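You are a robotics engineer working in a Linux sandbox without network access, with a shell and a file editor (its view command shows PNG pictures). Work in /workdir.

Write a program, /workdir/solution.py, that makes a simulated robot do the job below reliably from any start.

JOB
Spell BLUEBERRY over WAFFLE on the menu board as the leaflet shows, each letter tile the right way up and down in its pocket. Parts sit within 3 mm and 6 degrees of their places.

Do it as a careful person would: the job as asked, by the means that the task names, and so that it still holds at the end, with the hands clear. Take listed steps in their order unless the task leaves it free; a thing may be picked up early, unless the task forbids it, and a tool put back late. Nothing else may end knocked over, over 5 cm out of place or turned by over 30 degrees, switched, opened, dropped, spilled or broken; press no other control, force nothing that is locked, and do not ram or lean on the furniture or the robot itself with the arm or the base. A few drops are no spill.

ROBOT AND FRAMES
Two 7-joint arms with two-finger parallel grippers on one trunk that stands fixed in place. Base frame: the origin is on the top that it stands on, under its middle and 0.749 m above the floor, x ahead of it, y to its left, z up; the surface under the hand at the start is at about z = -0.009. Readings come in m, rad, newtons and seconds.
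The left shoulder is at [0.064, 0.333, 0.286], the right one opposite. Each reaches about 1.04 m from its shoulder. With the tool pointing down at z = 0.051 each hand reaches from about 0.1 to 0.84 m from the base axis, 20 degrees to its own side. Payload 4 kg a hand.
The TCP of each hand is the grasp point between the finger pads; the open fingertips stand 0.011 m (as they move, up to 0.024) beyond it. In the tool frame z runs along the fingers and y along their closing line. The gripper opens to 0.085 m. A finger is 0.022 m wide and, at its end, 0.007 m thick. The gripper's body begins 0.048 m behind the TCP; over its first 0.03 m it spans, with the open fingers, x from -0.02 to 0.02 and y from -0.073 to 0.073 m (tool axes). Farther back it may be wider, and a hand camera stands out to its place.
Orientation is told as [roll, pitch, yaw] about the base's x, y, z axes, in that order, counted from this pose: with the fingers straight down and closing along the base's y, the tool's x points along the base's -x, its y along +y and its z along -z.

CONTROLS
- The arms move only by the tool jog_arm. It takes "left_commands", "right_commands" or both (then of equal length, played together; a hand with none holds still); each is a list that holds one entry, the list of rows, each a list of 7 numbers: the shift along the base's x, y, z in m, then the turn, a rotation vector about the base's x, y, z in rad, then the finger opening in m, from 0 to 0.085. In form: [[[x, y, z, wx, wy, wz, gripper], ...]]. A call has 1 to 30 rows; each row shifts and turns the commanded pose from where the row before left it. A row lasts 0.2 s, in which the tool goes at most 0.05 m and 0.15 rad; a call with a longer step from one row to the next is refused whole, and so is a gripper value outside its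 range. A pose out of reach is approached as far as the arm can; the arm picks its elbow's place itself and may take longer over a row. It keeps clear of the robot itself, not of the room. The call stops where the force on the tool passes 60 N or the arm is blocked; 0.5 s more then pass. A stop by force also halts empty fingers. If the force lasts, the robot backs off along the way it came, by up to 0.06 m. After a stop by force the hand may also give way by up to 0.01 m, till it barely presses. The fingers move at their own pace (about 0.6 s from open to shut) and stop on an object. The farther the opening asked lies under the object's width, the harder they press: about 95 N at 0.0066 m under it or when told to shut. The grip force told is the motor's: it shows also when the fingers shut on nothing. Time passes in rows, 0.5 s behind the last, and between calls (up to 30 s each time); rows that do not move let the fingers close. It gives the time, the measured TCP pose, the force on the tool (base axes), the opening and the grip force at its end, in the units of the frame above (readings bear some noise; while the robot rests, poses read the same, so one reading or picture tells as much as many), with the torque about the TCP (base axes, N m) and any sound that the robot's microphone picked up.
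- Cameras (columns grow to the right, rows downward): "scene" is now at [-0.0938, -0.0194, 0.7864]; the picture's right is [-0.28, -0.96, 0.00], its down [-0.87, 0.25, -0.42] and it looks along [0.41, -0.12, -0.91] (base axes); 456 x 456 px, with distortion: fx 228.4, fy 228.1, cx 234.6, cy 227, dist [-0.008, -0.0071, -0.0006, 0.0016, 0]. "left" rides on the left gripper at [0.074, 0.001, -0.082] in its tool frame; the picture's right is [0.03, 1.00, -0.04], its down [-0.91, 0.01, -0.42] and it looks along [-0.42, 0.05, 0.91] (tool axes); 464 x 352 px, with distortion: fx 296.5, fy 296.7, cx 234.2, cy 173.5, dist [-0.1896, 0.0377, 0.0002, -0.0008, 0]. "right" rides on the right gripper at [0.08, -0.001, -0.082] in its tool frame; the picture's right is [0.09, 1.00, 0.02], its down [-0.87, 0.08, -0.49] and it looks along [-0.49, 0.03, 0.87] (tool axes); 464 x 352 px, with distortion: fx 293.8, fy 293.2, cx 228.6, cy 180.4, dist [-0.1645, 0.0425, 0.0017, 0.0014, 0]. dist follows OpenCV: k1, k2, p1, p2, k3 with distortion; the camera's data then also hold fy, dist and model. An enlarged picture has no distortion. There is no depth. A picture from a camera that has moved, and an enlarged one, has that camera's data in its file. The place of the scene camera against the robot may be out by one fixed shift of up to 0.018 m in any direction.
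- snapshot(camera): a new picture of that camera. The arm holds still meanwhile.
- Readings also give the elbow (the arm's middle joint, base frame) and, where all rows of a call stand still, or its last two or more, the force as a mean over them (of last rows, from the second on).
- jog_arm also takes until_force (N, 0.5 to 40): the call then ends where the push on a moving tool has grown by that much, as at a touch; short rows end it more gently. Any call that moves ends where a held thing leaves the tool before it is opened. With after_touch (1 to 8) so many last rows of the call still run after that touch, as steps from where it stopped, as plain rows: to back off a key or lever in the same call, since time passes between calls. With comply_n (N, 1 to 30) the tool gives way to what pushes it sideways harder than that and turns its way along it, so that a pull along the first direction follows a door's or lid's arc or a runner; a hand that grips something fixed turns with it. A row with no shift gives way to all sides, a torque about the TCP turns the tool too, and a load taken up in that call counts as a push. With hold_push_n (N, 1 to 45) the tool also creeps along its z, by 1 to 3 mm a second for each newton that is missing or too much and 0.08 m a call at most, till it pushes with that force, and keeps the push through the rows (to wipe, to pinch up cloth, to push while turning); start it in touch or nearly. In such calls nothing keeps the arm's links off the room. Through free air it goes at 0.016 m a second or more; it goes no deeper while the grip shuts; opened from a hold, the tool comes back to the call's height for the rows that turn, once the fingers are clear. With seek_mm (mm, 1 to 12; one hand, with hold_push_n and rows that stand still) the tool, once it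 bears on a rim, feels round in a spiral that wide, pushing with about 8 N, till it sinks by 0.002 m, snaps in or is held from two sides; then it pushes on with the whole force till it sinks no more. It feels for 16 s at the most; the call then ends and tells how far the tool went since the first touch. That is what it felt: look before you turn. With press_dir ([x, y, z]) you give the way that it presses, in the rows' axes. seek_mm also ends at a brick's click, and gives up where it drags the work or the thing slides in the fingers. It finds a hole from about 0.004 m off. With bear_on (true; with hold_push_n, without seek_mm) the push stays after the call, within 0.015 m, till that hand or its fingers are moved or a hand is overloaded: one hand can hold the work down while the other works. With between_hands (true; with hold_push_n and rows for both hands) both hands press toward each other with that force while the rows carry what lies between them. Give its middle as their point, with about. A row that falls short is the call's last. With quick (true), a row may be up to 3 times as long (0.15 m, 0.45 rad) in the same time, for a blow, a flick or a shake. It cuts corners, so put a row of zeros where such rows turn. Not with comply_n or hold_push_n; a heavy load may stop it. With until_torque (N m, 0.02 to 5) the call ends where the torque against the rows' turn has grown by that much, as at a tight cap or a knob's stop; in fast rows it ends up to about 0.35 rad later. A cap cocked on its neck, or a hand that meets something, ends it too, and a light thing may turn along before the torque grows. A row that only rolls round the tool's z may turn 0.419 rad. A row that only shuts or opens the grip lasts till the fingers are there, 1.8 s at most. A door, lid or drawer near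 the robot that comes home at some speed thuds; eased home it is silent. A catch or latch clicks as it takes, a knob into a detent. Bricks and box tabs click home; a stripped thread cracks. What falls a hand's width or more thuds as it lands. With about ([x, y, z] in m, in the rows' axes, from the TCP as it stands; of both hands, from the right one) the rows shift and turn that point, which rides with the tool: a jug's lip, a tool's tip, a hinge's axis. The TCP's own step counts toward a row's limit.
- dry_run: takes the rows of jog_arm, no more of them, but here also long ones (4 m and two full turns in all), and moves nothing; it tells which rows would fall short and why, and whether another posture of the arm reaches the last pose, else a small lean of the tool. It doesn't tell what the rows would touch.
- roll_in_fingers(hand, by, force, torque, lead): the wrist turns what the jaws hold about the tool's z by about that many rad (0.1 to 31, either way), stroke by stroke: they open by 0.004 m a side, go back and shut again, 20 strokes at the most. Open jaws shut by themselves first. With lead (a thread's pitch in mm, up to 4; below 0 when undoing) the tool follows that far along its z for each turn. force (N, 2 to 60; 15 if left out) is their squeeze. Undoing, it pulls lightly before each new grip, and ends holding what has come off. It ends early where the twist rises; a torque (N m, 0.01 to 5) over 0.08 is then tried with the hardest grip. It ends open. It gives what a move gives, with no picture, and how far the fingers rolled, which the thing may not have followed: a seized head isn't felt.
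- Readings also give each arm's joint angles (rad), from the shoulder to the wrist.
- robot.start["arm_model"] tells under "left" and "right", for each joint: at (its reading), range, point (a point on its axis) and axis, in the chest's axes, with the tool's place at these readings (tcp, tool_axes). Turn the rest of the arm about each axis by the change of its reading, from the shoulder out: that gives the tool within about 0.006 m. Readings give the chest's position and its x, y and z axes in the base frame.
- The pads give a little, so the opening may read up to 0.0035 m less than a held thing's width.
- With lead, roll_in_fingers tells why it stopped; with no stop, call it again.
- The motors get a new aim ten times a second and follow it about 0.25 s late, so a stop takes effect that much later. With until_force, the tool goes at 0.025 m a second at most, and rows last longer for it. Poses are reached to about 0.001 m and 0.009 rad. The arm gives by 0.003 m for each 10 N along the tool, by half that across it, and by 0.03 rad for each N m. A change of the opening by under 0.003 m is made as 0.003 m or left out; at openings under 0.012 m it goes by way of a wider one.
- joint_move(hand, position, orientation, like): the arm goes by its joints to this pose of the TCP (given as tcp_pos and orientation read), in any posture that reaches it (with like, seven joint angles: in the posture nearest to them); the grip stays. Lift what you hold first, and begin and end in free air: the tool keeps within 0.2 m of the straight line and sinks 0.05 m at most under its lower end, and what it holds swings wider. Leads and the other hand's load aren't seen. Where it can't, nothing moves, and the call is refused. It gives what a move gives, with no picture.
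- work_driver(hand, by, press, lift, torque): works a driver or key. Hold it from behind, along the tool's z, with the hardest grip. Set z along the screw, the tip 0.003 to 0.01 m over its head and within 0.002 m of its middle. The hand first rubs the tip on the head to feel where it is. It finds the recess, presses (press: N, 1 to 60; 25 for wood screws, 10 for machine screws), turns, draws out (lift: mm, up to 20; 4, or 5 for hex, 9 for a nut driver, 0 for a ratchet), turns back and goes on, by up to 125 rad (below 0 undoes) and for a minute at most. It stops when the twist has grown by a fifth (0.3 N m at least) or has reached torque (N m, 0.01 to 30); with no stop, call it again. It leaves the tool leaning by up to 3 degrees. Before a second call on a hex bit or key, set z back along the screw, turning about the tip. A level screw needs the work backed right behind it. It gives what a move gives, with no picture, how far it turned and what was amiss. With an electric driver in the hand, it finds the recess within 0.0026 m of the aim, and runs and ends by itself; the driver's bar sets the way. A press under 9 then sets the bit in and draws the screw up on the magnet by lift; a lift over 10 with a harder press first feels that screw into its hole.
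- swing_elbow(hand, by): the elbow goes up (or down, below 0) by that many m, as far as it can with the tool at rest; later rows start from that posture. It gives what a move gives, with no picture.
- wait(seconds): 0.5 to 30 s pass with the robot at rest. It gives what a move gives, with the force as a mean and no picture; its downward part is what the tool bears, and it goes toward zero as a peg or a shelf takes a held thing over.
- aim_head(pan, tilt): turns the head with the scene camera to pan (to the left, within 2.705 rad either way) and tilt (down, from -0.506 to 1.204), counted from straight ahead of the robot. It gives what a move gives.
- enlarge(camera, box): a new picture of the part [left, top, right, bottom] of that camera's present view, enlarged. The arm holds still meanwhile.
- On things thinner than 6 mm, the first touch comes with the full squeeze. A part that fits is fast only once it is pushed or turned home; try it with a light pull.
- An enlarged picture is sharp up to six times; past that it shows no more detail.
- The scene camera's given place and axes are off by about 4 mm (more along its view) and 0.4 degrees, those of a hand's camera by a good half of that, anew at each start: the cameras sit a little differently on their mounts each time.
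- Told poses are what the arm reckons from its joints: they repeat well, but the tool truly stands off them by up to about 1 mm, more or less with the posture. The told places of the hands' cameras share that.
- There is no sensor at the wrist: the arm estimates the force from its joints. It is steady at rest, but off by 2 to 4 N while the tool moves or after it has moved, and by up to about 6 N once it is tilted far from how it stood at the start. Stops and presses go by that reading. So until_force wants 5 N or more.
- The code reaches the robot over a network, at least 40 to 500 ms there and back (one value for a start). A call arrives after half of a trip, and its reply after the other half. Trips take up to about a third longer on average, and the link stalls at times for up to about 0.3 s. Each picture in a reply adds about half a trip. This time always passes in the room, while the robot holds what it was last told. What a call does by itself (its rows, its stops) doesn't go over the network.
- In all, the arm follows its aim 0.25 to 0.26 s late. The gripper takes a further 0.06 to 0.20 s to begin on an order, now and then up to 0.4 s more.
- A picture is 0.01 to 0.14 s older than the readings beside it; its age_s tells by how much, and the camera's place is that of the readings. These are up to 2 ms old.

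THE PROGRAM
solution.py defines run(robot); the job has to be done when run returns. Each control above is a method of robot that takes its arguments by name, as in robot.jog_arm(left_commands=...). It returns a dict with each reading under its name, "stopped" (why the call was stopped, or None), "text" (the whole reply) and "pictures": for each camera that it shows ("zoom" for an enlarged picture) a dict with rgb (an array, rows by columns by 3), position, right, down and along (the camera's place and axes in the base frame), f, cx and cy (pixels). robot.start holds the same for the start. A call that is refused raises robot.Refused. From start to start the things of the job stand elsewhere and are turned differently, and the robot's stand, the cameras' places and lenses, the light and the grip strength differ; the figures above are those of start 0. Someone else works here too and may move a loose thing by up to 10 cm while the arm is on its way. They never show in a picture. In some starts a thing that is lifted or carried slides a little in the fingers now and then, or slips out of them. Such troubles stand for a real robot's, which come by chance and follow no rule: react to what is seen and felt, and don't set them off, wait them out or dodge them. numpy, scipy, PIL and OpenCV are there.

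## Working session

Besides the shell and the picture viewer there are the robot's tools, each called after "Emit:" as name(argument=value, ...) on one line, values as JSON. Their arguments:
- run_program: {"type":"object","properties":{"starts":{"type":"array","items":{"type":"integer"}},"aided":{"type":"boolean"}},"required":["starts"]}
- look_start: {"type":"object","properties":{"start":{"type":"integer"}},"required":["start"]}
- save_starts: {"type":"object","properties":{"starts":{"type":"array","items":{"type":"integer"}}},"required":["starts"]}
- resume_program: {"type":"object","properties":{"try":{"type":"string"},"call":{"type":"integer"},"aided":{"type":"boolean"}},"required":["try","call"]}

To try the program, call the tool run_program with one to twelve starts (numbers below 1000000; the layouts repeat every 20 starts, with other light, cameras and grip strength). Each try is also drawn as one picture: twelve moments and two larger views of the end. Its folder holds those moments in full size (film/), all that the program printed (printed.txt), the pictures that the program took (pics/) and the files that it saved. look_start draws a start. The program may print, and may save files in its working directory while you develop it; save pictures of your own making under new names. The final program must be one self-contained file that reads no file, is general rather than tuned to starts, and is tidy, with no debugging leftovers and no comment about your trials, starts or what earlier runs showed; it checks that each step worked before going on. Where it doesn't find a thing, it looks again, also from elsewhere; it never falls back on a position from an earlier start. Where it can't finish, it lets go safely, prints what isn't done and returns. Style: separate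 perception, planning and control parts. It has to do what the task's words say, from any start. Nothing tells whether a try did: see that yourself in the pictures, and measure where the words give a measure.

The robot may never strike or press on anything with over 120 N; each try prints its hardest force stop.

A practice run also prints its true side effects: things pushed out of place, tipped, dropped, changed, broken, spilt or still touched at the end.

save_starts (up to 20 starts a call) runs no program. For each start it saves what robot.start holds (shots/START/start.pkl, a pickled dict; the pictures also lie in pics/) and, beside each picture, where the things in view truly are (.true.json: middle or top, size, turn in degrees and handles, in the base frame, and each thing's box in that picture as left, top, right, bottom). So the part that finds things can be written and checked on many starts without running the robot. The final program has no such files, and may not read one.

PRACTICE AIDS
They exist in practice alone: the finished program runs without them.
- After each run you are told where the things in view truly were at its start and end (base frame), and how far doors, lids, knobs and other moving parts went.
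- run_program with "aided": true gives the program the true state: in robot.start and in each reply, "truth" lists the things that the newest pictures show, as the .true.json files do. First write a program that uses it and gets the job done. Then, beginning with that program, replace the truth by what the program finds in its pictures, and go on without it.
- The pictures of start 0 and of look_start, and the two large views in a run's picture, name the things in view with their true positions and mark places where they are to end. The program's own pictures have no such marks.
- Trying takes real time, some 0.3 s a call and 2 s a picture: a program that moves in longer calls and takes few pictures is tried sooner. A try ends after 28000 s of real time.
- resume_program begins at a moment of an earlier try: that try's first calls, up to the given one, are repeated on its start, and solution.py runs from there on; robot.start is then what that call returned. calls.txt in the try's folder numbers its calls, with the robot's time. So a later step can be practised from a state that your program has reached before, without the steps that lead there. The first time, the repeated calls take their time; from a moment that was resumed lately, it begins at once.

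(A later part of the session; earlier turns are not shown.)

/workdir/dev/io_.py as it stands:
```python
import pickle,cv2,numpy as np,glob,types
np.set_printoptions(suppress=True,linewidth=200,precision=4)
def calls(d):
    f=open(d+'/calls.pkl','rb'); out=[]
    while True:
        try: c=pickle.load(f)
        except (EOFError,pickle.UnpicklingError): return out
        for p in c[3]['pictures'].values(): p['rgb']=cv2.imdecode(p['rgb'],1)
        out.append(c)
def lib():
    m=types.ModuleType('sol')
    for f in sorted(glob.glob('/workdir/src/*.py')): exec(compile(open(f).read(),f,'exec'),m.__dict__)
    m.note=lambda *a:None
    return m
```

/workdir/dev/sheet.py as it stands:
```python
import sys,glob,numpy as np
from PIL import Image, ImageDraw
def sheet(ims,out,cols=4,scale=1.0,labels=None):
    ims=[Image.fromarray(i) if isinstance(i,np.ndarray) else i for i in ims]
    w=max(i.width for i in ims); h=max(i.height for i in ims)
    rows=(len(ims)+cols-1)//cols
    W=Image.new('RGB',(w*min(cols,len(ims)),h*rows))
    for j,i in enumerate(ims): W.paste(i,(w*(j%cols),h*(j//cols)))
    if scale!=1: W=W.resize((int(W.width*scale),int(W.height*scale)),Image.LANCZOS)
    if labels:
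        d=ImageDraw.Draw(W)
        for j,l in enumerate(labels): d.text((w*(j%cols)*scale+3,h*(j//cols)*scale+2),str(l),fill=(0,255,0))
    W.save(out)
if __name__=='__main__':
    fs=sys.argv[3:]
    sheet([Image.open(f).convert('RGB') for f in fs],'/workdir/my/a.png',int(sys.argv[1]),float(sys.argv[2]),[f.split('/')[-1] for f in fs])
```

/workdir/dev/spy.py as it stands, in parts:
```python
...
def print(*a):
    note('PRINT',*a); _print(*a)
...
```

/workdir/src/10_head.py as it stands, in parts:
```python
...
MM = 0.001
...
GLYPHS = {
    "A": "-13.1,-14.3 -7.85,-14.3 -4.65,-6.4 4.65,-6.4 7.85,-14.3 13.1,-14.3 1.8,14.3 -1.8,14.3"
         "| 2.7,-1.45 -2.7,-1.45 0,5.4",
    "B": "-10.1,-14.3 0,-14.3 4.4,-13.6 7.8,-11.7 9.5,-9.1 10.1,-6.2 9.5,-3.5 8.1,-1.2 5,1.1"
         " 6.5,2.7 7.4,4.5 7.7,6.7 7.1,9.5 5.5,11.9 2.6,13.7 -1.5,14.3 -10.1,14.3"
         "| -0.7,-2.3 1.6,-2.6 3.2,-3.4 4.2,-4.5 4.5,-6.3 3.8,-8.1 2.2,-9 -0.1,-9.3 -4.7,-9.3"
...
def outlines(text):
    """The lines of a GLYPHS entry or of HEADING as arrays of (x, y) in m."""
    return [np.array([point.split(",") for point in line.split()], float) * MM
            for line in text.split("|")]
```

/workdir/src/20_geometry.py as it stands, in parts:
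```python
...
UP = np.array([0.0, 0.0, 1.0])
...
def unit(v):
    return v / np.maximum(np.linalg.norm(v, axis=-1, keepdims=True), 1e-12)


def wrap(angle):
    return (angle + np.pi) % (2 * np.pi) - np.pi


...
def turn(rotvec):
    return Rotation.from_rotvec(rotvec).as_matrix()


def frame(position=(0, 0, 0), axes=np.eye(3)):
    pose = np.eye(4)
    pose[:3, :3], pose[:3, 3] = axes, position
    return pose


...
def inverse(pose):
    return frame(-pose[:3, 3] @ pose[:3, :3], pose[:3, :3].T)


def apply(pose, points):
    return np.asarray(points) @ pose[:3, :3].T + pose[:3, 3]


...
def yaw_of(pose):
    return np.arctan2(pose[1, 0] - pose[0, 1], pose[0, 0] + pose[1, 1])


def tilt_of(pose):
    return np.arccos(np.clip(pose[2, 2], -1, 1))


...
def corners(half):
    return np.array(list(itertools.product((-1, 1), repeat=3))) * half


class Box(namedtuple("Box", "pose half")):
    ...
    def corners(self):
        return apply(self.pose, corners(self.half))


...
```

```bash
cd /workdir && cat > src/30_view.py <<'EOF'
# =============================================================================
# Perception: pictures and edges
# =============================================================================

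class View:
    """A picture with its camera model. `fix` corrects the camera's told pose."""

    def __init__(self, camera, picture, fix, hand=()):
        self.camera = camera
        self.rgb = np.asarray(picture["rgb"], np.float32)
        self.grey = cv2.GaussianBlur(cv2.cvtColor(self.rgb, cv2.COLOR_RGB2GRAY), (0, 0), 0.6)
        self.size = np.array(self.grey.shape[::-1])
        self.focal = np.array([picture["f"], picture.get("fy", picture["f"])], float)
        self.centre = np.array([picture["cx"], picture["cy"]], float)
        self.dist = np.array(picture.get("dist", np.zeros(5)), float)
        axes = np.column_stack([picture["right"], picture["down"], picture["along"]])
        self.told = frame(picture["position"], Rotation.from_matrix(axes).as_matrix())
        self.pose = self.told @ fix
        self.covered = np.zeros(self.grey.shape, np.uint8)
        self.covered = self.cover(hand)

    @property
    def eye(self):
        return self.pose[:3, 3]

    def project(self, points):
        local = apply(inverse(self.pose), points)
        xy = local[..., :2] / np.maximum(local[..., 2:], 0.005)
        x, y = xy[..., 0], xy[..., 1]
        k1, k2, p1, p2, k3 = self.dist
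        r2 = np.minimum(x * x + y * y, 2.0)
        radial = 1 + r2 * (k1 + r2 * (k2 + r2 * k3))
        bent = np.stack([x * radial + 2 * p1 * x * y + p2 * (r2 + 2 * x * x),
                         y * radial + 2 * p2 * x * y + p1 * (r2 + 2 * y * y)], axis=-1)
        return bent * self.focal + self.centre

    def ideal(self, pixels):
        """Pixels as points of the plane z = 1 before the camera."""
        (fx, fy), (cx, cy) = self.focal, self.centre
        matrix = np.array([[fx, 0, cx], [0, fy, cy], [0, 0, 1]])
        pixels = np.array(pixels, float).reshape(-1, 1, 2)
        return cv2.undistortPointsIter(pixels, matrix, self.dist, None, None, (1, 20, 0))[:, 0]

    def on_level(self, pixels, z):
        """Where the pixels' rays meet the level z."""
        rays = np.insert(self.ideal(pixels), 2, 1, axis=1) @ self.pose[:3, :3].T
        return self.eye + rays * ((z - self.eye[2]) / np.minimum(rays[:, 2:], -1e-3))

    def pixel_size(self, point):
        return max((point - self.eye) @ self.pose[:3, 2], 0.02) / self.focal[0]

    def cover(self, boxes):
        """Mask of what the hand and these boxes hide."""
        mask = self.covered.copy()
        for box in boxes:
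            points = box.corners()
            if ((points - self.eye) @ self.pose[:3, 2]).min() > 0.005:
                pixels = np.clip(self.project(points), -5000, 5000).astype(np.int32)
                cv2.fillConvexPoly(mask, cv2.convexHull(pixels), 1)
        return mask

    def shows(self, points, border=2, covered=None):
        pixels = self.project(points)
        inside = ((pixels > border) & (pixels < self.size - 1 - border)).all(axis=-1)
        inside &= (points - self.eye) @ self.pose[:3, 2] > 0.02
        at = np.clip(np.round(pixels), 0, self.size - 1).astype(int)
        covered = self.covered if covered is None else covered
        return inside & (covered[at[..., 1], at[..., 0]] == 0)


def sample(image, pixels):
    """Values of an image at a 2-d array of pixels."""
    return cv2.remap(image, pixels.astype(np.float32), None, cv2.INTER_LINEAR,
                     borderMode=cv2.BORDER_REPLICATE)


def grid(half_x, half_y, step):
    """Points (x, y, 0) in rows of y, symmetric about the origin."""
    xs, ys = (step * np.arange(-int(half / step), int(half / step) + 1) for half in (half_x, half_y))
    return np.stack([*np.meshgrid(xs, ys), np.zeros((len(ys), len(xs)))], axis=-1)


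def standardised(values):
    return unit(values - values.mean(axis=-1, keepdims=True))


def along_line(start, end, step, trim=0.0):
    """Points on a line of the plane z = 0, and the direction to its left at each."""
    length = np.linalg.norm(end - start)
    way = (end - start) / length
    count = max(0, int((length - 2 * trim) / step + 1))
    points = (start + end) / 2 + np.outer((np.arange(count) - (count - 1) / 2) * step, way)
    return np.c_[points, np.zeros(count)], np.tile([-way[1], way[0], 0], (count, 1))


def joined(parts):
    return tuple(np.concatenate(part) for part in zip(*parts))


def find_edges(image, pixels, across, reach):
    """For each pixel: how far along `across` the image falls most steeply, and how steeply."""
    steps = np.arange(-np.ceil(reach.max()) - 2, np.ceil(reach.max()) + 2.1, 0.5)
    profiles = sample(image, pixels[:, None] + steps[:, None] * across[:, None])
    fall = -2 * gaussian_filter1d(profiles, 1.2, axis=1, order=1, mode="nearest")
    favour = np.where(np.abs(steps) <= reach[:, None], 1 - 0.4 * (steps / reach[:, None]) ** 2, 0)
    best = np.clip((fall * favour).argmax(axis=1), 1, len(steps) - 2)
    before, peak, after = (fall[np.arange(len(best)), best + k] for k in (-1, 0, 1))
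    between = 0.25 * (before - after) / np.minimum(before - 2 * peak + after, -1e-6)
    is_peak = (peak >= before) & (peak >= after)
    return steps[best] + np.clip(between, -0.5, 0.5), np.where(is_peak, peak, 0)


Fit = namedtuple("Fit", "pose points met")  # the edge points in view, and which of them were met


def fit_edges(view, pose, scale, edges, reaches, freedom, covered=None):
    """Move a thing's pose until its edges lie on those of the picture.

    `edges` holds points of the thing and, in its face, the way to the dark side of each.
    `reaches` are the search widths of the passes. `freedom` is how far the pose may be off:
    three shifts and three turns in the thing's own axes.
    """
    stiffness = np.diag((0.25 / np.r_[freedom, 0.5]) ** 2)
    moved = np.zeros(7)  # the seventh unknown is how far blur widens the bright side, in pixels
    fit = Fit(pose, np.zeros((1, 3)), np.zeros(1, bool))
    for reach in reaches:
        shown = view.shows(apply(pose, edges[0] * scale), 3, covered)
        if shown.sum() < 12:
            break
        points, dark = edges[0][shown] * scale, edges[1][shown]
        pixels = view.project(apply(pose, points))
        motion = np.stack([view.project(apply(pose, points + d)) - pixels
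                           for d in np.eye(3) * 1e-5], axis=2) / 1e-5
        along = np.einsum("nij,nj->ni", motion, np.cross(dark, UP))
        across = unit(along[:, ::-1] * [1, -1])
        across *= np.sign(np.einsum("ni,nij,nj->n", across, motion, dark))[:, None]
        slope = np.einsum("ni,nij->nj", across, motion)
        pixels_per_m = np.einsum("nj,nj->n", slope, dark)
        offset, strength = find_edges(view.grey, pixels, across,
                                      np.clip(reach * pixels_per_m, 1.5, 30))
        clear = strength > max(1.2, 0.2 * np.median(strength))
        tolerance = np.maximum(0.7, 0.3 * reach * pixels_per_m)
        jacobian = np.c_[slope, np.cross(points, slope), np.ones(len(points))]
        moved[6], step = 0, np.zeros(7)
        for _ in range(6):
            weighted = jacobian.T * clear / (1 + ((offset - jacobian @ step) / tolerance) ** 2) ** 2
            step = np.linalg.solve(weighted @ jacobian + stiffness,
                                   weighted @ offset - stiffness @ moved)
        moved += step
        pose = pose @ frame(step[:3], turn(step[3:6]))
        fit = Fit(pose, points / scale, clear & (np.abs(offset - jacobian @ step) < tolerance))
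    return fit


EOF
cat > src/31_tiles.py <<'EOF'
# =============================================================================
# Perception: tiles
# =============================================================================

Reading = namedtuple("Reading", "letter pose match")

INK_GRID = grid(30 * MM, 30 * MM, 0.25 * MM)
FACE_GRID = grid(14 * MM, 18 * MM, 1 * MM)
SHAPE_GRID = grid(2.4, 2.4, 0.2)[..., :2]  # in standard deviations of the ink
LYING = (0.01, 0.01, 1e-6, 1e-6, 1e-6, 0.3)
LEVEL = (0.01, 0.01, 0.02, 0.005, 0.005, 0.3)
FREE = (0.01, 0.01, 0.02, 0.3, 0.3, 0.3)


@lru_cache(None)
def glyph_edges(letter):
    return joined(along_line(a, b, 0.7 * MM, min(1.0 * MM, 0.3 * np.linalg.norm(b - a)))
                  for line in outlines(GLYPHS[letter]) for a, b in zip(line, np.roll(line, -1, 0)))


@lru_cache(None)
def glyph_ink(letter):
    ink = np.zeros(INK_GRID.shape[:2], np.uint8)
    lines = [np.round(ink_pixels(line) * 16).astype(np.int32) for line in outlines(GLYPHS[letter])]
    cv2.fillPoly(ink, lines, 1, shift=4)
    return cv2.GaussianBlur(ink.astype(np.float32), (0, 0), 3)


def ink_pixels(points):
    return (points[..., :2] - INK_GRID[0, 0, :2]) / (0.25 * MM)


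def spread(points):
    """The mean of 2-d points, and the matrix that gives a round cloud their spread."""
    values, vectors = np.linalg.eigh(np.cov(points.T))
    return points.mean(axis=0), vectors * np.sqrt(np.maximum(values, 1e-12)) @ vectors.T


@lru_cache(None)
def glyph_shapes():
    """Every letter at every turn, stretched to a round spread so that slant drops out."""
    shapes, entries = [], []
    for letter in GLYPHS:
        mean, stretch = spread(INK_GRID[glyph_ink(letter) > 0.5][:, :2])
        for angle in np.radians(np.arange(0, 360, 4)):
            to_face = stretch @ turn(UP * angle)[:2, :2]
            shapes.append(-sample(glyph_ink(letter), ink_pixels(mean + SHAPE_GRID @ to_face.T)))
            entries.append((letter, mean, to_face))
    return standardised(np.reshape(shapes, (len(shapes), -1))), entries


def dark_spots(view, top):
    """Dark patches of about a letter's size with a bright edge all round: (mask, points)."""
    spots = []
    for level in np.geomspace(30, 215, 16):
        count, labels, stats, _ = cv2.connectedComponentsWithStats(
            (view.grey < level).astype(np.uint8), connectivity=4)
        for k in np.nonzero(stats[1:count, 4] > 25)[0] + 1:
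            x, y, w, h, area = stats[k]
            if min(x, y) < 2 or x + w > view.size[0] - 2 or y + h > view.size[1] - 2:
                continue
            rows, columns = np.nonzero(labels[y:y + h, x:x + w] == k)
            pixels = np.c_[columns + x, rows + y][::1 + area // 400]
            points = view.on_level(pixels, top)[:, :2]
            narrow, wide = np.sqrt(np.abs(np.linalg.eigvalsh(np.cov(points.T))))
            if not (2 * MM < narrow and 5.5 * MM < wide < 16 * MM):
                continue
            mask = (labels == k).astype(np.uint8)
            width = 2 * int(1.5 + 0.05 * max(w, h)) + 1
            around = cv2.dilate(mask, np.ones((width, width), np.uint8)) > mask
            ink, white = np.percentile(view.grey[mask > 0], 20), np.median(view.grey[around])
            if white > 1.25 * ink + 8:
                spots.append((abs((level - ink) / (white - ink) - 0.6), mask, points))
    kept = []
    for _, mask, points in sorted(spots, key=lambda spot: spot[0]):
        if not any(np.linalg.norm(points.mean(0) - other.mean(0)) < 1.5 * MM for _, other in kept):
            kept.append((mask, points))
    return kept


def face_match(view, letter, pose, scale):
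    """How well the picture shows this letter's face at this pose, up to 1."""
    seen = sample(view.grey, view.project(apply(pose, FACE_GRID * scale)))
    drawn = -sample(glyph_ink(letter), ink_pixels(FACE_GRID))
    return float(standardised(seen.ravel()) @ standardised(drawn.ravel()))


def fit_tile(view, letter, pose, scale, freedom):
    reaches = np.array([2.2, 1.5, 0.8, 0.5]) * MM
    pose = fit_edges(view, pose, scale, glyph_edges(letter), reaches, freedom).pose
    return Reading(letter, pose, face_match(view, letter, pose, scale))


def letter_guesses(view, mask, points, top):
    """The likeliest letters for a dark patch: (letter, four face points, where they lie)."""
    mean, stretch = spread(points)
    level = np.insert(mean + SHAPE_GRID @ stretch, 2, top, axis=-1)
    soft = cv2.GaussianBlur(mask.astype(np.float32), (0, 0), 0.04 * np.sqrt(mask.sum()) + 0.3)
    shapes, entries = glyph_shapes()
    scores = shapes @ standardised(-sample(soft, view.project(level)).ravel())
    by_letter = scores.reshape(len(GLYPHS), -1)
    peaks = ((by_letter >= np.roll(by_letter, 1, 1)) & (by_letter > np.roll(by_letter, -1, 1))).ravel()
    square = np.array([[-1, -1], [1, -1], [1, 1], [-1, 1]]) * 1.2
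    for k in np.argsort(-scores * peaks)[:3]:
        if scores[k] > max(0.62, scores.max() - 0.12):
            letter, middle, to_face = entries[k]
            yield letter, middle + square @ to_face.T, mean + square @ stretch


def first_poses(view, face, seen, top):
    """Poses that bring face points onto the points `seen` of the level `top`: flat, then slanted."""
    a, b = face - face.mean(axis=0), seen - seen.mean(axis=0)
    axes = turn(UP * np.arctan2((a[:, 0] * b[:, 1] - a[:, 1] * b[:, 0]).sum(), (a * b).sum()))
    poses = [frame(np.r_[seen.mean(axis=0) - axes[:2, :2] @ face.mean(axis=0), top], axes)]
    local = apply(inverse(view.pose), np.insert(seen, 2, top, axis=1))
    _, rotvecs, shifts, _ = cv2.solvePnPGeneric(
        np.insert(face, 2, 0, axis=1), np.ascontiguousarray(local[:, :2] / local[:, 2:]),
        np.eye(3), None, flags=cv2.SOLVEPNP_IPPE)
    return poses + [view.pose @ frame(shift.ravel(), turn(rotvec.ravel()))
                    for rotvec, shift in zip(rotvecs, shifts)
                    if np.isfinite(rotvec).all() and np.isfinite(shift).all()]


def read_tiles(view, top, scale):
    """All tiles whose letter the picture shows. `top` is about the height of their faces."""
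    found = []
    for mask, points in dark_spots(view, top):
        readings = []
        for letter, face, seen in letter_guesses(view, mask, points, top):
            level, *slanted = first_poses(view, face * scale, seen, top)
            reading = fit_tile(view, letter, level, scale, LEVEL)
            if view.pixel_size(level[:3, 3]) < 1.3 * MM:
                for pose in [reading.pose] + [pose for pose in slanted if tilt_of(pose) < 1.1]:
                    other = fit_tile(view, letter, pose, scale, FREE)
                    if other.match > max(reading.match + 0.008, 0.88):
                        reading = other
            readings.append(reading)
        found += [reading for reading in readings if reading.match > 0.82]
    kept = []
    for reading in sorted(found, key=lambda reading: -reading.match):
        ray = unit(reading.pose[:3, 3] - view.eye)
        if all(np.linalg.norm(np.cross(other.pose[:3, 3] - view.eye, ray)) > 12 * MM
               for other in kept):
            kept.append(reading)
    return kept


EOF
cat > dev/t1.py <<'EOF'
from io_ import *
import sys,time
from sheet import sheet
S=lib(); globals().update({k:v for k,v in S.__dict__.items() if not k.startswith('__')})
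bad=[]
for d in sys.argv[1:]:
    C=calls(d); T={}
    for c in C:
        for t in c[3].get('truth',[]):
            if 'centre' in t: T[(t['name'],tuple(t['centre']))]=t
    b=[t for t in T.values() if t['name']=='menu board'][0]; s=b['size'][0]/.38; top=b['foot_top_z'][0]+.018*s
    tiles=[t for t in T.values() if 'tile' in t['name']]; print(d,len(tiles))
    for n,name,k,r in C[1:]:
        for p in r['pictures'].values():
            v=View(k['camera'],p,np.eye(4)); t0=time.time(); R=read_tiles(v,top,s); dt=time.time()-t0
            used=set(); out=[]; E=[]
            for x in R:
                ds=[np.linalg.norm(x.pose[:2,3]-t['centre'][:2]) for t in tiles]; j=int(np.argmin(ds)); t=tiles[j]
                dy=np.degrees(wrap(yaw_of(x.pose)-np.radians(t['yaw'])))
                if ds[j]<.04 and t['name'][7].upper()==x.letter and abs(dy)<5: used.add(j); E.append([*(x.pose[:3,3]-[*t['centre'][:2],top])*1e3,dy,x.match,np.degrees(tilt_of(x.pose))])
                else: out.append('FALSE %s %.2f z%.3f d%.2f t%d'%(x.letter,x.match,x.pose[2,3],ds[j],np.degrees(tilt_of(x.pose))))
            for j,t in enumerate(tiles):
                P=np.array([*t['centre'][:2],top])
                if j not in used and v.shows(P+corners([.02,.02,0])).all() and v.pixel_size(P)<.0025:
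                    u=v.project(P).astype(int); w=int(.04/v.pixel_size(P)); im=cv2.getRectSubPix(p['rgb'],(2*w,2*w),(float(u[0]),float(u[1]))); bad.append((cv2.resize(im,(80,80)),'%d %s'%(n,t['name'][7])))
            E=np.array(E).reshape(-1,6)
            if d==sys.argv[1] or out or (len(E) and E[:,5].max()>2): print(n,k['camera'][0],'%.1fs'%dt,len(E),*( [E.mean(0)[:4].round(1),E.std(0)[:4].round(1),E[:,4].min().round(2),E[:,5].max().round(1)] if len(E) else []),out[:4])
sheet([b[0] for b in bad],'/workdir/my/a.png',20,1,[b[1] for b in bad])
EOF
cd dev; python3 t1.py ../runs/008_start19 ../runs/008_start2 ../runs/008_start15
```

```text
../runs/008_start19 17
6 s 0.4s 3 [ 10.    5.6 -26.5  -0.3] [ 5.3  2.  10.8  1.8] 0.85 0.1 []
7 s 1.1s 3 [-3.2  1.1 10.4  0.7] [2.4 4.6 4.3 0.3] 0.99 0.2 ['FALSE P 0.99 z0.025 d0.08 t0']
8 s 1.3s 9 [-1.2 -1.4  3.9  0.7] [5.  1.6 5.1 0.6] 0.95 0.2 ['FALSE P 0.99 z0.018 d0.08 t0', 'FALSE U 0.87 z-0.035 d0.48 t0', 'FALSE U 0.85 z0.044 d0.44 t0', 'FALSE U 0.84 z-0.024 d0.50 t0']
9 s 0.4s 0 ['FALSE B 0.98 z-0.261 d0.59 t20', 'FALSE E 0.96 z-0.445 d0.60 t20', 'FALSE B 0.95 z-0.396 d0.67 t11', 'FALSE E 0.95 z-0.410 d0.60 t17']
10 s 0.2s 4 [0.4 2.5 9.8 0.8] [3.5 4.4 7.5 0.2] 0.98 0.2 ['FALSE P 0.99 z0.026 d0.08 t0']
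11 s 0.2s 5 [-6.5 -4.   9.8  0.5] [1.7 0.5 4.  0.5] 0.98 0.1 []
12 s 0.9s 7 [0.4 3.1 9.8 0.7] [3.3 3.2 5.7 0.4] 0.99 0.5 ['FALSE P 0.99 z0.022 d0.08 t0']
13 s 0.3s 9 [-5.7 -2.6  7.2  0.5] [1.2 1.4 3.2 0.4] 0.98 0.2 []
15 l 0.7s 9 [-0.4  3.   1.   0.2] [1.1 1.9 2.9 0.5] 0.97 0.2 []
17 l 0.6s 9 [-0.5  2.2  3.3  0.1] [0.8 0.5 2.  0.4] 0.98 0.1 []
19 l 0.5s 7 [ 1.8 -2.4  2.2  0.2] [1.  0.5 2.  0.3] 0.98 0.3 ['FALSE E 0.93 z-0.212 d0.25 t66', 'FALSE B 0.92 z-0.111 d0.31 t20']
21 l 0.4s 9 [ 1.8  1.   2.1 -0. ] [0.4 0.9 1.3 0.4] 0.99 0.2 []
23 l 0.7s 6 [-1.   0.8  3.1 -0. ] [0.8 0.4 1.1 0.4] 0.98 0.3 []
25 l 1.0s 6 [-1.2 -2.1  3.3  0. ] [0.7 0.3 1.3 0.5] 0.99 0.3 ['FALSE B 0.93 z-0.138 d0.34 t40']
27 l 0.2s 4 [-0.9 -2.3  2.   0.2] [0.6 0.3 0.4 0.4] 0.99 0.5 []
29 l 0.2s 4 [-1.6 -0.1  2.   0.2] [0.8 0.5 1.1 0.4] 0.99 0.3 []
31 l 0.2s 3 [0.8 0.6 2.  0.4] [0.6 0.6 0.5 0.2] 0.99 0.3 []
33 l 0.2s 2 [ 1.6 -1.9  2.8  0.6] [0.6 0.7 0.5 0.2] 0.98 0.2 []
35 l 0.2s 4 [ 1.1 -1.1  2.2  0.3] [0.7 0.7 0.5 0.3] 0.99 0.6 []
37 l 0.1s 3 [-1.6 -0.2  2.5  0.4] [0.9 0.4 0.7 0.3] 0.99 0.9 []
41 r 0.7s 8 [ 3.2 -0.   0.2 -0.2] [2.2 3.9 6.9 0.4] 0.96 0.2 ['FALSE P 0.98 z0.009 d0.09 t0']
43 r 0.6s 7 [ 2.7 -0.6  1.4 -0.1] [1.1 1.2 4.6 0.4] 0.97 0.1 ['FALSE P 0.99 z0.010 d0.09 t0']
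45 r 0.5s 6 [ 1.1 -4.6 -1.4 -0. ] [1.4 0.5 2.5 0.3] 0.89 0.3 ['FALSE P 0.99 z0.012 d0.08 t0']
47 r 0.6s 6 [ 3.1 -1.5 -1.3  0.1] [0.4 1.1 2.1 0.3] 0.98 0.2 ['FALSE P 0.98 z0.013 d0.08 t0']
49 r 0.4s 3 [ 0.1  0.2 -0.2 -0.2] [0.6 0.5 0.7 0.2] 0.99 0.1 ['FALSE P 0.99 z0.014 d0.08 t0']
51 r 0.5s 3 [-1.9 -2.5 -1.4 -0. ] [0.3 0.5 1.5 0.2] 0.98 0.2 []
53 r 0.1s 4 [-1.6 -1.5 -2.3 -0.1] [0.4 0.4 1.1 0.2] 0.98 0.4 []
55 r 0.3s 2 [ 0.2  0.2 -0.8  0.1] [0.5 0.5 0.1 0.1] 0.99 0.1 []
57 r 0.4s 3 [ 2.4 -1.8 -1.3 -0. ] [0.4 0.5 0.2 0.2] 0.99 0.2 []
59 r 0.3s 2 [ 0.3 -2.9 -2.5 -0.1] [0.2 0.2 0.2 0.2] 0.98 0.1 []
61 r 0.2s 4 [ 2.7 -1.3 -3.3 -0. ] [1.  0.7 1.4 0.3] 0.98 0.7 []
63 r 0.3s 2 [-2.  -0.3 -2.6 -0.3] [1.1 0.1 1.4 0.1] 0.98 0.2 []
../runs/008_start2 16
7 s 0.6s 1 [-0.8 -9.2 17.6 -0.3] [0. 0. 0. 0.] 0.99 0.1 ['FALSE P 0.99 z0.018 d0.07 t0']
8 s 0.9s 2 [-3.  -2.8 10.5 -0.2] [0.6 0.3 1.5 0.1] 0.98 0.1 ['FALSE Y 0.83 z0.010 d0.46 t0']
9 s 0.5s 0 ['FALSE B 0.96 z-0.868 d1.39 t24', 'FALSE U 0.96 z-0.953 d1.53 t33', 'FALSE U 0.95 z-0.499 d0.72 t26', 'FALSE E 0.95 z-0.484 d0.72 t21']
10 s 0.4s 6 [-1.6 -2.4 10.9 -0.1] [1.2 1.  6.4 0.3] 0.98 0.1 ['FALSE P 0.99 z0.018 d0.07 t0', 'FALSE K 0.98 z0.027 d0.07 t0']
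12 s 0.8s 7 [-2.6 -2.5 11.1 -0.2] [1.8 0.7 2.5 0.2] 0.98 0.2 ['FALSE K 0.99 z0.024 d0.07 t0', 'FALSE P 0.99 z0.017 d0.07 t0']
13 s 0.5s 2 [ 1.2 -3.5  7.7 -0.5] [0.5 1.4 1.8 0.4] 0.98 0.2 ['FALSE E 0.89 z-0.769 d0.71 t31']
17 l 0.4s 6 [ 2.2 -1.6  4.3  0.1] [1.1 1.2 2.3 0.3] 0.97 0.1 ['FALSE P 0.97 z-0.003 d0.06 t0']
42 r 0.3s 7 [-2.  -7.2 -8.3  0.1] [3.1 4.4 6.2 0.4] 0.92 0.1 ['FALSE P 0.97 z0.005 d0.07 t0', 'FALSE K 0.92 z0.006 d0.07 t0']
46 r 0.5s 6 [-0.1 -0.6  1.4  0.5] [1.1 1.  2.3 0.3] 0.96 0.2 ['FALSE P 0.98 z0.006 d0.07 t0', 'FALSE K 0.98 z0.011 d0.07 t0']
48 r 0.5s 5 [-1.1 -0.3  2.7  0.2] [1.3 1.4 1.7 0.6] 0.96 0.2 ['FALSE P 0.98 z0.006 d0.07 t0', 'FALSE K 0.96 z0.018 d0.07 t1']
50 r 0.3s 5 [-1.1 -3.1  1.3  0.5] [1.2 0.5 1.1 0.1] 0.94 0.2 ['FALSE K 0.95 z0.019 d0.07 t0']
52 r 0.6s 5 [ 1.5 -2.1  1.7  0.2] [1.2 0.6 1.1 0.2] 0.96 0.2 ['FALSE P 0.98 z0.003 d0.07 t0', 'FALSE K 0.97 z0.012 d0.07 t0']
54 r 0.2s 4 [ 1.5 -1.7  0.4  0.2] [0.3 0.6 1.4 0.3] 0.98 0.2 ['FALSE K 0.98 z0.010 d0.07 t0']
56 r 0.3s 6 [-1.2 -2.2  1.4  0.4] [1.4 0.9 1.  0.2] 0.97 0.3 ['FALSE P 0.99 z0.008 d0.07 t0', 'FALSE K 0.98 z0.011 d0.07 t0']
58 r 0.4s 2 [-1.7 -1.  -0.4  0. ] [0.1 0.1 0.5 0.2] 0.85 0.4 ['FALSE P 0.99 z0.005 d0.07 t0', 'FALSE K 0.99 z0.010 d0.07 t0']
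60 r 0.2s 3 [ 1.1 -0.6  1.7  0.3] [0.6 0.8 0.7 0.1] 0.98 0.2 ['FALSE K 0.99 z0.008 d0.07 t0', 'FALSE P 0.99 z0.007 d0.07 t0']
62 r 0.2s 3 [ 0.  -0.4  1.   0.6] [1.2 1.  0.6 0.1] 0.95 0.4 ['FALSE K 0.99 z0.007 d0.07 t0', 'FALSE P 0.98 z0.006 d0.07 t0']
64 r 0.2s 4 [ 0.5 -1.9  1.3  0.4] [1.2 0.9 1.6 0.2] 0.92 0.4 ['FALSE K 0.99 z0.009 d0.07 t0', 'FALSE P 0.99 z0.008 d0.07 t0']
../runs/008_start15 18
9 s 0.4s 0 ['FALSE B 0.98 z-0.342 d0.88 t23', 'FALSE E 0.98 z-0.341 d0.84 t21', 'FALSE E 0.96 z-0.528 d0.88 t17', 'FALSE E 0.96 z-0.526 d0.94 t20']
25 l 0.6s 6 [-0.4 -0.4 -2.6 -0.2] [0.7 0.5 1.2 0.3] 0.99 0.2 ['FALSE E 0.92 z-0.282 d0.35 t66', 'FALSE B 0.92 z-0.162 d0.46 t25', 'FALSE F 0.92 z-0.260 d0.33 t69', 'FALSE F 0.90 z-0.264 d0.31 t74']
57 r 0.4s 5 [-0.1  0.8  0.2 -0.1] [0.7 0.6 0.8 0.2] 0.97 2.8 []
```

View /workdir/my/a.png

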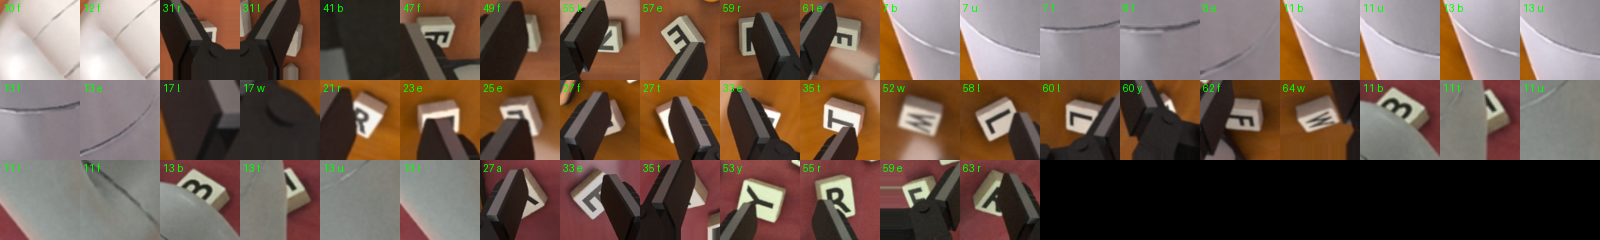

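```bash
cd /workdir && ls . src dev runs shots && cat src/10_head.py src/20_geometry.py
```

```text
.:
dev
my
pics
runs
shots
solution.py
src
start0

dev:
base.py
collect.py
io_.py
k1.py
m1.py
m2.py
m3.py
m4.py
sheet.py
spy.py
t1.py

runs:
002_start1
003_start0
005_start3
006_start3
007_start3
008_start15
008_start19
008_start2

shots:
0
1
10
11
12
13
14
15
16
17
18
19
2
20
21
22
24
3
34
35
4
42
44
5
6
62
64
7
8
9

src:
10_head.py
20_geometry.py
30_view.py
31_tiles.py
"""Spell BLUEBERRY over WAFFLE with letter tiles on the menu board.

Parts, in this order:
  shapes      what the tiles, the board and the leaflet look like
  geometry    poses and solids
  perception  pictures -> poses of things, and a map that keeps them
  planning    map -> grasps, routes and viewpoints that are clear and in reach
  control     moving the arms, and the job itself, step by checked step

Poses are 4 x 4 matrices in the base frame; lengths are in m unless marked MM.
"""
import itertools
from collections import Counter, namedtuple
from functools import lru_cache

import cv2
import numpy as np
from scipy.ndimage import gaussian_filter1d
from scipy.optimize import least_squares
from scipy.spatial.transform import Rotation

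# =============================================================================
# Shapes
# =============================================================================
# Nominal sizes. The whole set is some percent larger or smaller; that scale is
# measured. In a thing's own frame x runs along the writing, y up the letters
# and z out of the face.

MM = 0.001
WORDS = ("BLUEBERRY", "WAFFLE")
SPELLING = "".join(WORDS)  # also the leaflet's order of work

TILE = np.array([32, 40, 18]) * MM  # origin: middle of the lettered face
TILE_MIDDLE = np.array([0, 0, -TILE[2] / 2])

BOARD = np.array([380, 210, 22]) * MM  # origin: middle of the slate's surface
SLATE_HEIGHT = 16 * MM
FRAME_WIDTH = 8 * MM
RIM_HEIGHT = 6 * MM
RIM_OUTER = np.array([19.5, 23.5]) * MM  # half sizes
RIM_INNER = np.array([16.4, 20.4]) * MM
RIM_CHAMFER = np.array([1.25, 1.45]) * MM  # wide, deep
POCKETS = np.array([
    [(i - (len(word) - 1) / 2) * 2 * RIM_OUTER[0], row, 0]
    for word, row in zip(WORDS, (18 * MM, -52 * MM)) for i in range(len(word))])

# Letter outlines in mm, ink to the left of the line; "|" begins a hole.
# K, P and T are known only so that they are not taken for other letters.
GLYPHS = {
    "A": "-13.1,-14.3 -7.85,-14.3 -4.65,-6.4 4.65,-6.4 7.85,-14.3 13.1,-14.3 1.8,14.3 -1.8,14.3"
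         "| 2.7,-1.45 -2.7,-1.45 0,5.4",
    "B": "-10.1,-14.3 0,-14.3 4.4,-13.6 7.8,-11.7 9.5,-9.1 10.1,-6.2 9.5,-3.5 8.1,-1.2 5,1.1"
         " 6.5,2.7 7.4,4.5 7.7,6.7 7.1,9.5 5.5,11.9 2.6,13.7 -1.5,14.3 -10.1,14.3"
         "| -0.7,-2.3 1.6,-2.6 3.2,-3.4 4.2,-4.5 4.5,-6.3 3.8,-8.1 2.2,-9 -0.1,-9.3 -4.7,-9.3"
         " -4.7,-2.3"
         "| -2.1,9.3 0.1,8.9 1.2,8.3 2,7.2 2,5 1.4,3.7 -0.6,2.9 -4.7,2.6 -4.7,9.3",
    "E": "-8.7,-14.3 8.7,-14.3 8.7,-9.35 -3.3,-9.35 -3.3,-2.35 7.9,-2.35 7.9,2.6 -3.3,2.6"
         " -3.3,9.35 8.3,9.35 8.3,14.3 -8.7,14.3",
    "F": "-8,14.3 -8,-14.3 -2.6,-14.3 -2.6,-1.7 8,-1.7 8,3.3 -2.6,3.3 -2.6,9.3 8,9.3 8,14.3",
    "K": "-12.85,-14.3 -7.45,-14.3 -7.45,-1.9 5.4,-14.3 12.85,-14.3 -2.7,0.8 9.8,14.3 3,14.3"
         " -7.45,3.1 -7.45,14.3 -12.85,14.3",
    "L": "-8.7,-14.3 8.7,-14.3 8.7,-9.3 -3.35,-9.3 -3.35,14.3 -8.7,14.3",
    "P": "-0.1,14.3 -9.25,14.3 -9.25,-14.3 -3.9,-14.3 -3.9,-2.7 -0.1,-2.7 3.3,-2.1 6.7,-0.2"
         " 8.7,2.6 9.25,5.8 8.7,9 7,11.8 4,13.7"
         "| -0.6,9.3 2.2,8.9 3.5,7.3 3.8,5.9 3.4,3.9 1.4,2.5 -3.9,2.3 -3.9,9.3",
    "R": "-11.5,-14.3 -6,-14.3 -6,-2.5 -4.9,-2.5 -3,-3.1 -0.7,-5.4 5.2,-14.3 11.5,-14.3 4.3,-3.3"
         " 2.2,-0.9 4.6,1.4 5.6,3.6 5.9,5.7 5.3,9.2 3.4,11.8 0,13.7 -4.5,14.3 -11.5,14.3"
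         "| -2.1,9.3 -0.3,8.2 0.2,6.2 0,4.8 -0.7,3.6 -2.2,2.7 -6,2.4 -6,9.4",
    "T": "-12.1,9.3 -2.7,9.3 -2.7,-14.3 2.7,-14.3 2.7,9.3 12.1,9.3 12.1,14.3 -12.1,14.3",
    "U": "7,14.5 7,-2.8 6.7,-5.3 5.8,-7.1 4.4,-8.3 2.3,-9.1 0,-9.4 -2.3,-9.1 -4.4,-8.3 -5.8,-7.1"
         " -6.7,-5.3 -7,-2.8 -7,14.5 -12.4,14.5 -12.4,-3 -11.6,-7.8 -9,-11.5 -4.7,-13.9 0,-14.5"
         " 4.7,-13.9 9,-11.5 11.6,-7.8 12.4,-3 12.4,14.5",
    "W": "-6.1,-14.55 -5.1,-14.55 0,6.5 5.1,-14.55 6.1,-14.55 13,14.55 9.75,14.55 5.55,-2.7"
         " 1.35,14.55 -1.35,14.55 -5.55,-2.7 -9.75,14.55 -13,14.55",
    "Y": "6.75,14.3 0,5.45 -6.75,14.3 -12.9,14.3 -2.5,0.55 -2.5,-14.3 2.5,-14.3 2.5,0.55 12.9,14.3",
}

# Straight edges of the board's heading in mm, paint to the left of the line.
HEADING = (
    "-100.7,80.4 -100.7,69.5 | -93.7,85 -104.5,85 | -96.6,69.2 -96.6,80.4 | -71.9,83.9 -71.9,69.5"
    "| -70.9,68.2 -65,68.2 | -67.9,72.7 -67.9,80.2 | -63.7,84.9 -70.6,84.9 | -50.5,83.9 -55.8,69.4"
    "| -40.7,71.7 -45,83.4 | -40.6,84 -35.9,76.3 | -35.4,74.7 -35.4,69.3 | -31.3,69.5 -31.3,74.5"
    "| -30.8,76.1 -26.9,82.7 | 19.8,83.7 19.8,70 | 27.4,84.9 20.8,84.9 | 35.7,83.9 35.7,69.6"
    "| 47.2,84.9 36.9,84.9 | 38.6,68.2 48.4,68.2 | 68.4,83.3 68.4,69.8 | 72.4,69.9 72.4,83.2"
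    "| 79.9,83.9 74.6,69.5 | 89.8,70.7 85.2,83.5 | 92,83.7 92,69.5 | 95.9,72.5 95.9,83.3"
    "| 93,68.2 103.3,68.2 | 103.3,71.4 96.9,71.4")


def outlines(text):
    """The lines of a GLYPHS entry or of HEADING as arrays of (x, y) in m."""
    return [np.array([point.split(",") for point in line.split()], float) * MM
            for line in text.split("|")]


# =============================================================================
# Geometry
# =============================================================================

UP = np.array([0.0, 0.0, 1.0])
TOOL_DOWN = np.diag([-1.0, 1.0, -1.0])
SIDES = ("left", "right")


def unit(v):
    return v / np.maximum(np.linalg.norm(v, axis=-1, keepdims=True), 1e-12)


def wrap(angle):
    return (angle + np.pi) % (2 * np.pi) - np.pi


def bearing(angle):
    return np.array([np.cos(angle), np.sin(angle), 0.0])


def turn(rotvec):
    return Rotation.from_rotvec(rotvec).as_matrix()


def frame(position=(0, 0, 0), axes=np.eye(3)):
    pose = np.eye(4)
    pose[:3, :3], pose[:3, 3] = axes, position
    return pose


def flat(x, y, z, yaw):
    return frame((x, y, z), turn(UP * yaw))


def inverse(pose):
    return frame(-pose[:3, 3] @ pose[:3, :3], pose[:3, :3].T)


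def apply(pose, points):
    return np.asarray(points) @ pose[:3, :3].T + pose[:3, 3]


def shifted(pose, by):
    return frame(pose[:3, 3] + by, pose[:3, :3])


def at_height(pose, z):
    return shifted(pose, UP * (z - pose[2, 3]))


def yaw_of(pose):
    return np.arctan2(pose[1, 0] - pose[0, 1], pose[0, 0] + pose[1, 1])


def tilt_of(pose):
    return np.arccos(np.clip(pose[2, 2], -1, 1))


def step_between(a, b):
    """Shift and rotation vector, in base axes, that lead from pose a to pose b."""
    return b[:3, 3] - a[:3, 3], Rotation.from_matrix(b[:3, :3] @ a[:3, :3].T).as_rotvec()


def near(a, b, distance, angle):
    shift, rotvec = step_between(a, b)
    return np.linalg.norm(shift) < distance and np.linalg.norm(rotvec) < angle


def corners(half):
    return np.array(list(itertools.product((-1, 1), repeat=3))) * half


class Box(namedtuple("Box", "pose half")):
    def distance(self, points):
        over = np.abs(apply(inverse(self.pose), points)) - self.half
        return np.linalg.norm(np.maximum(over, 0), axis=-1) + np.minimum(over.max(axis=-1), 0)

    def corners(self):
        return apply(self.pose, corners(self.half))


class Capsule(namedtuple("Capsule", "start end radius")):
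    def distance(self, points):
        axis = self.end - self.start
        along = np.clip((points - self.start) @ axis / (axis @ axis), 0, 1)
        return np.linalg.norm(points - self.start - along[..., None] * axis, axis=-1) - self.radius
```

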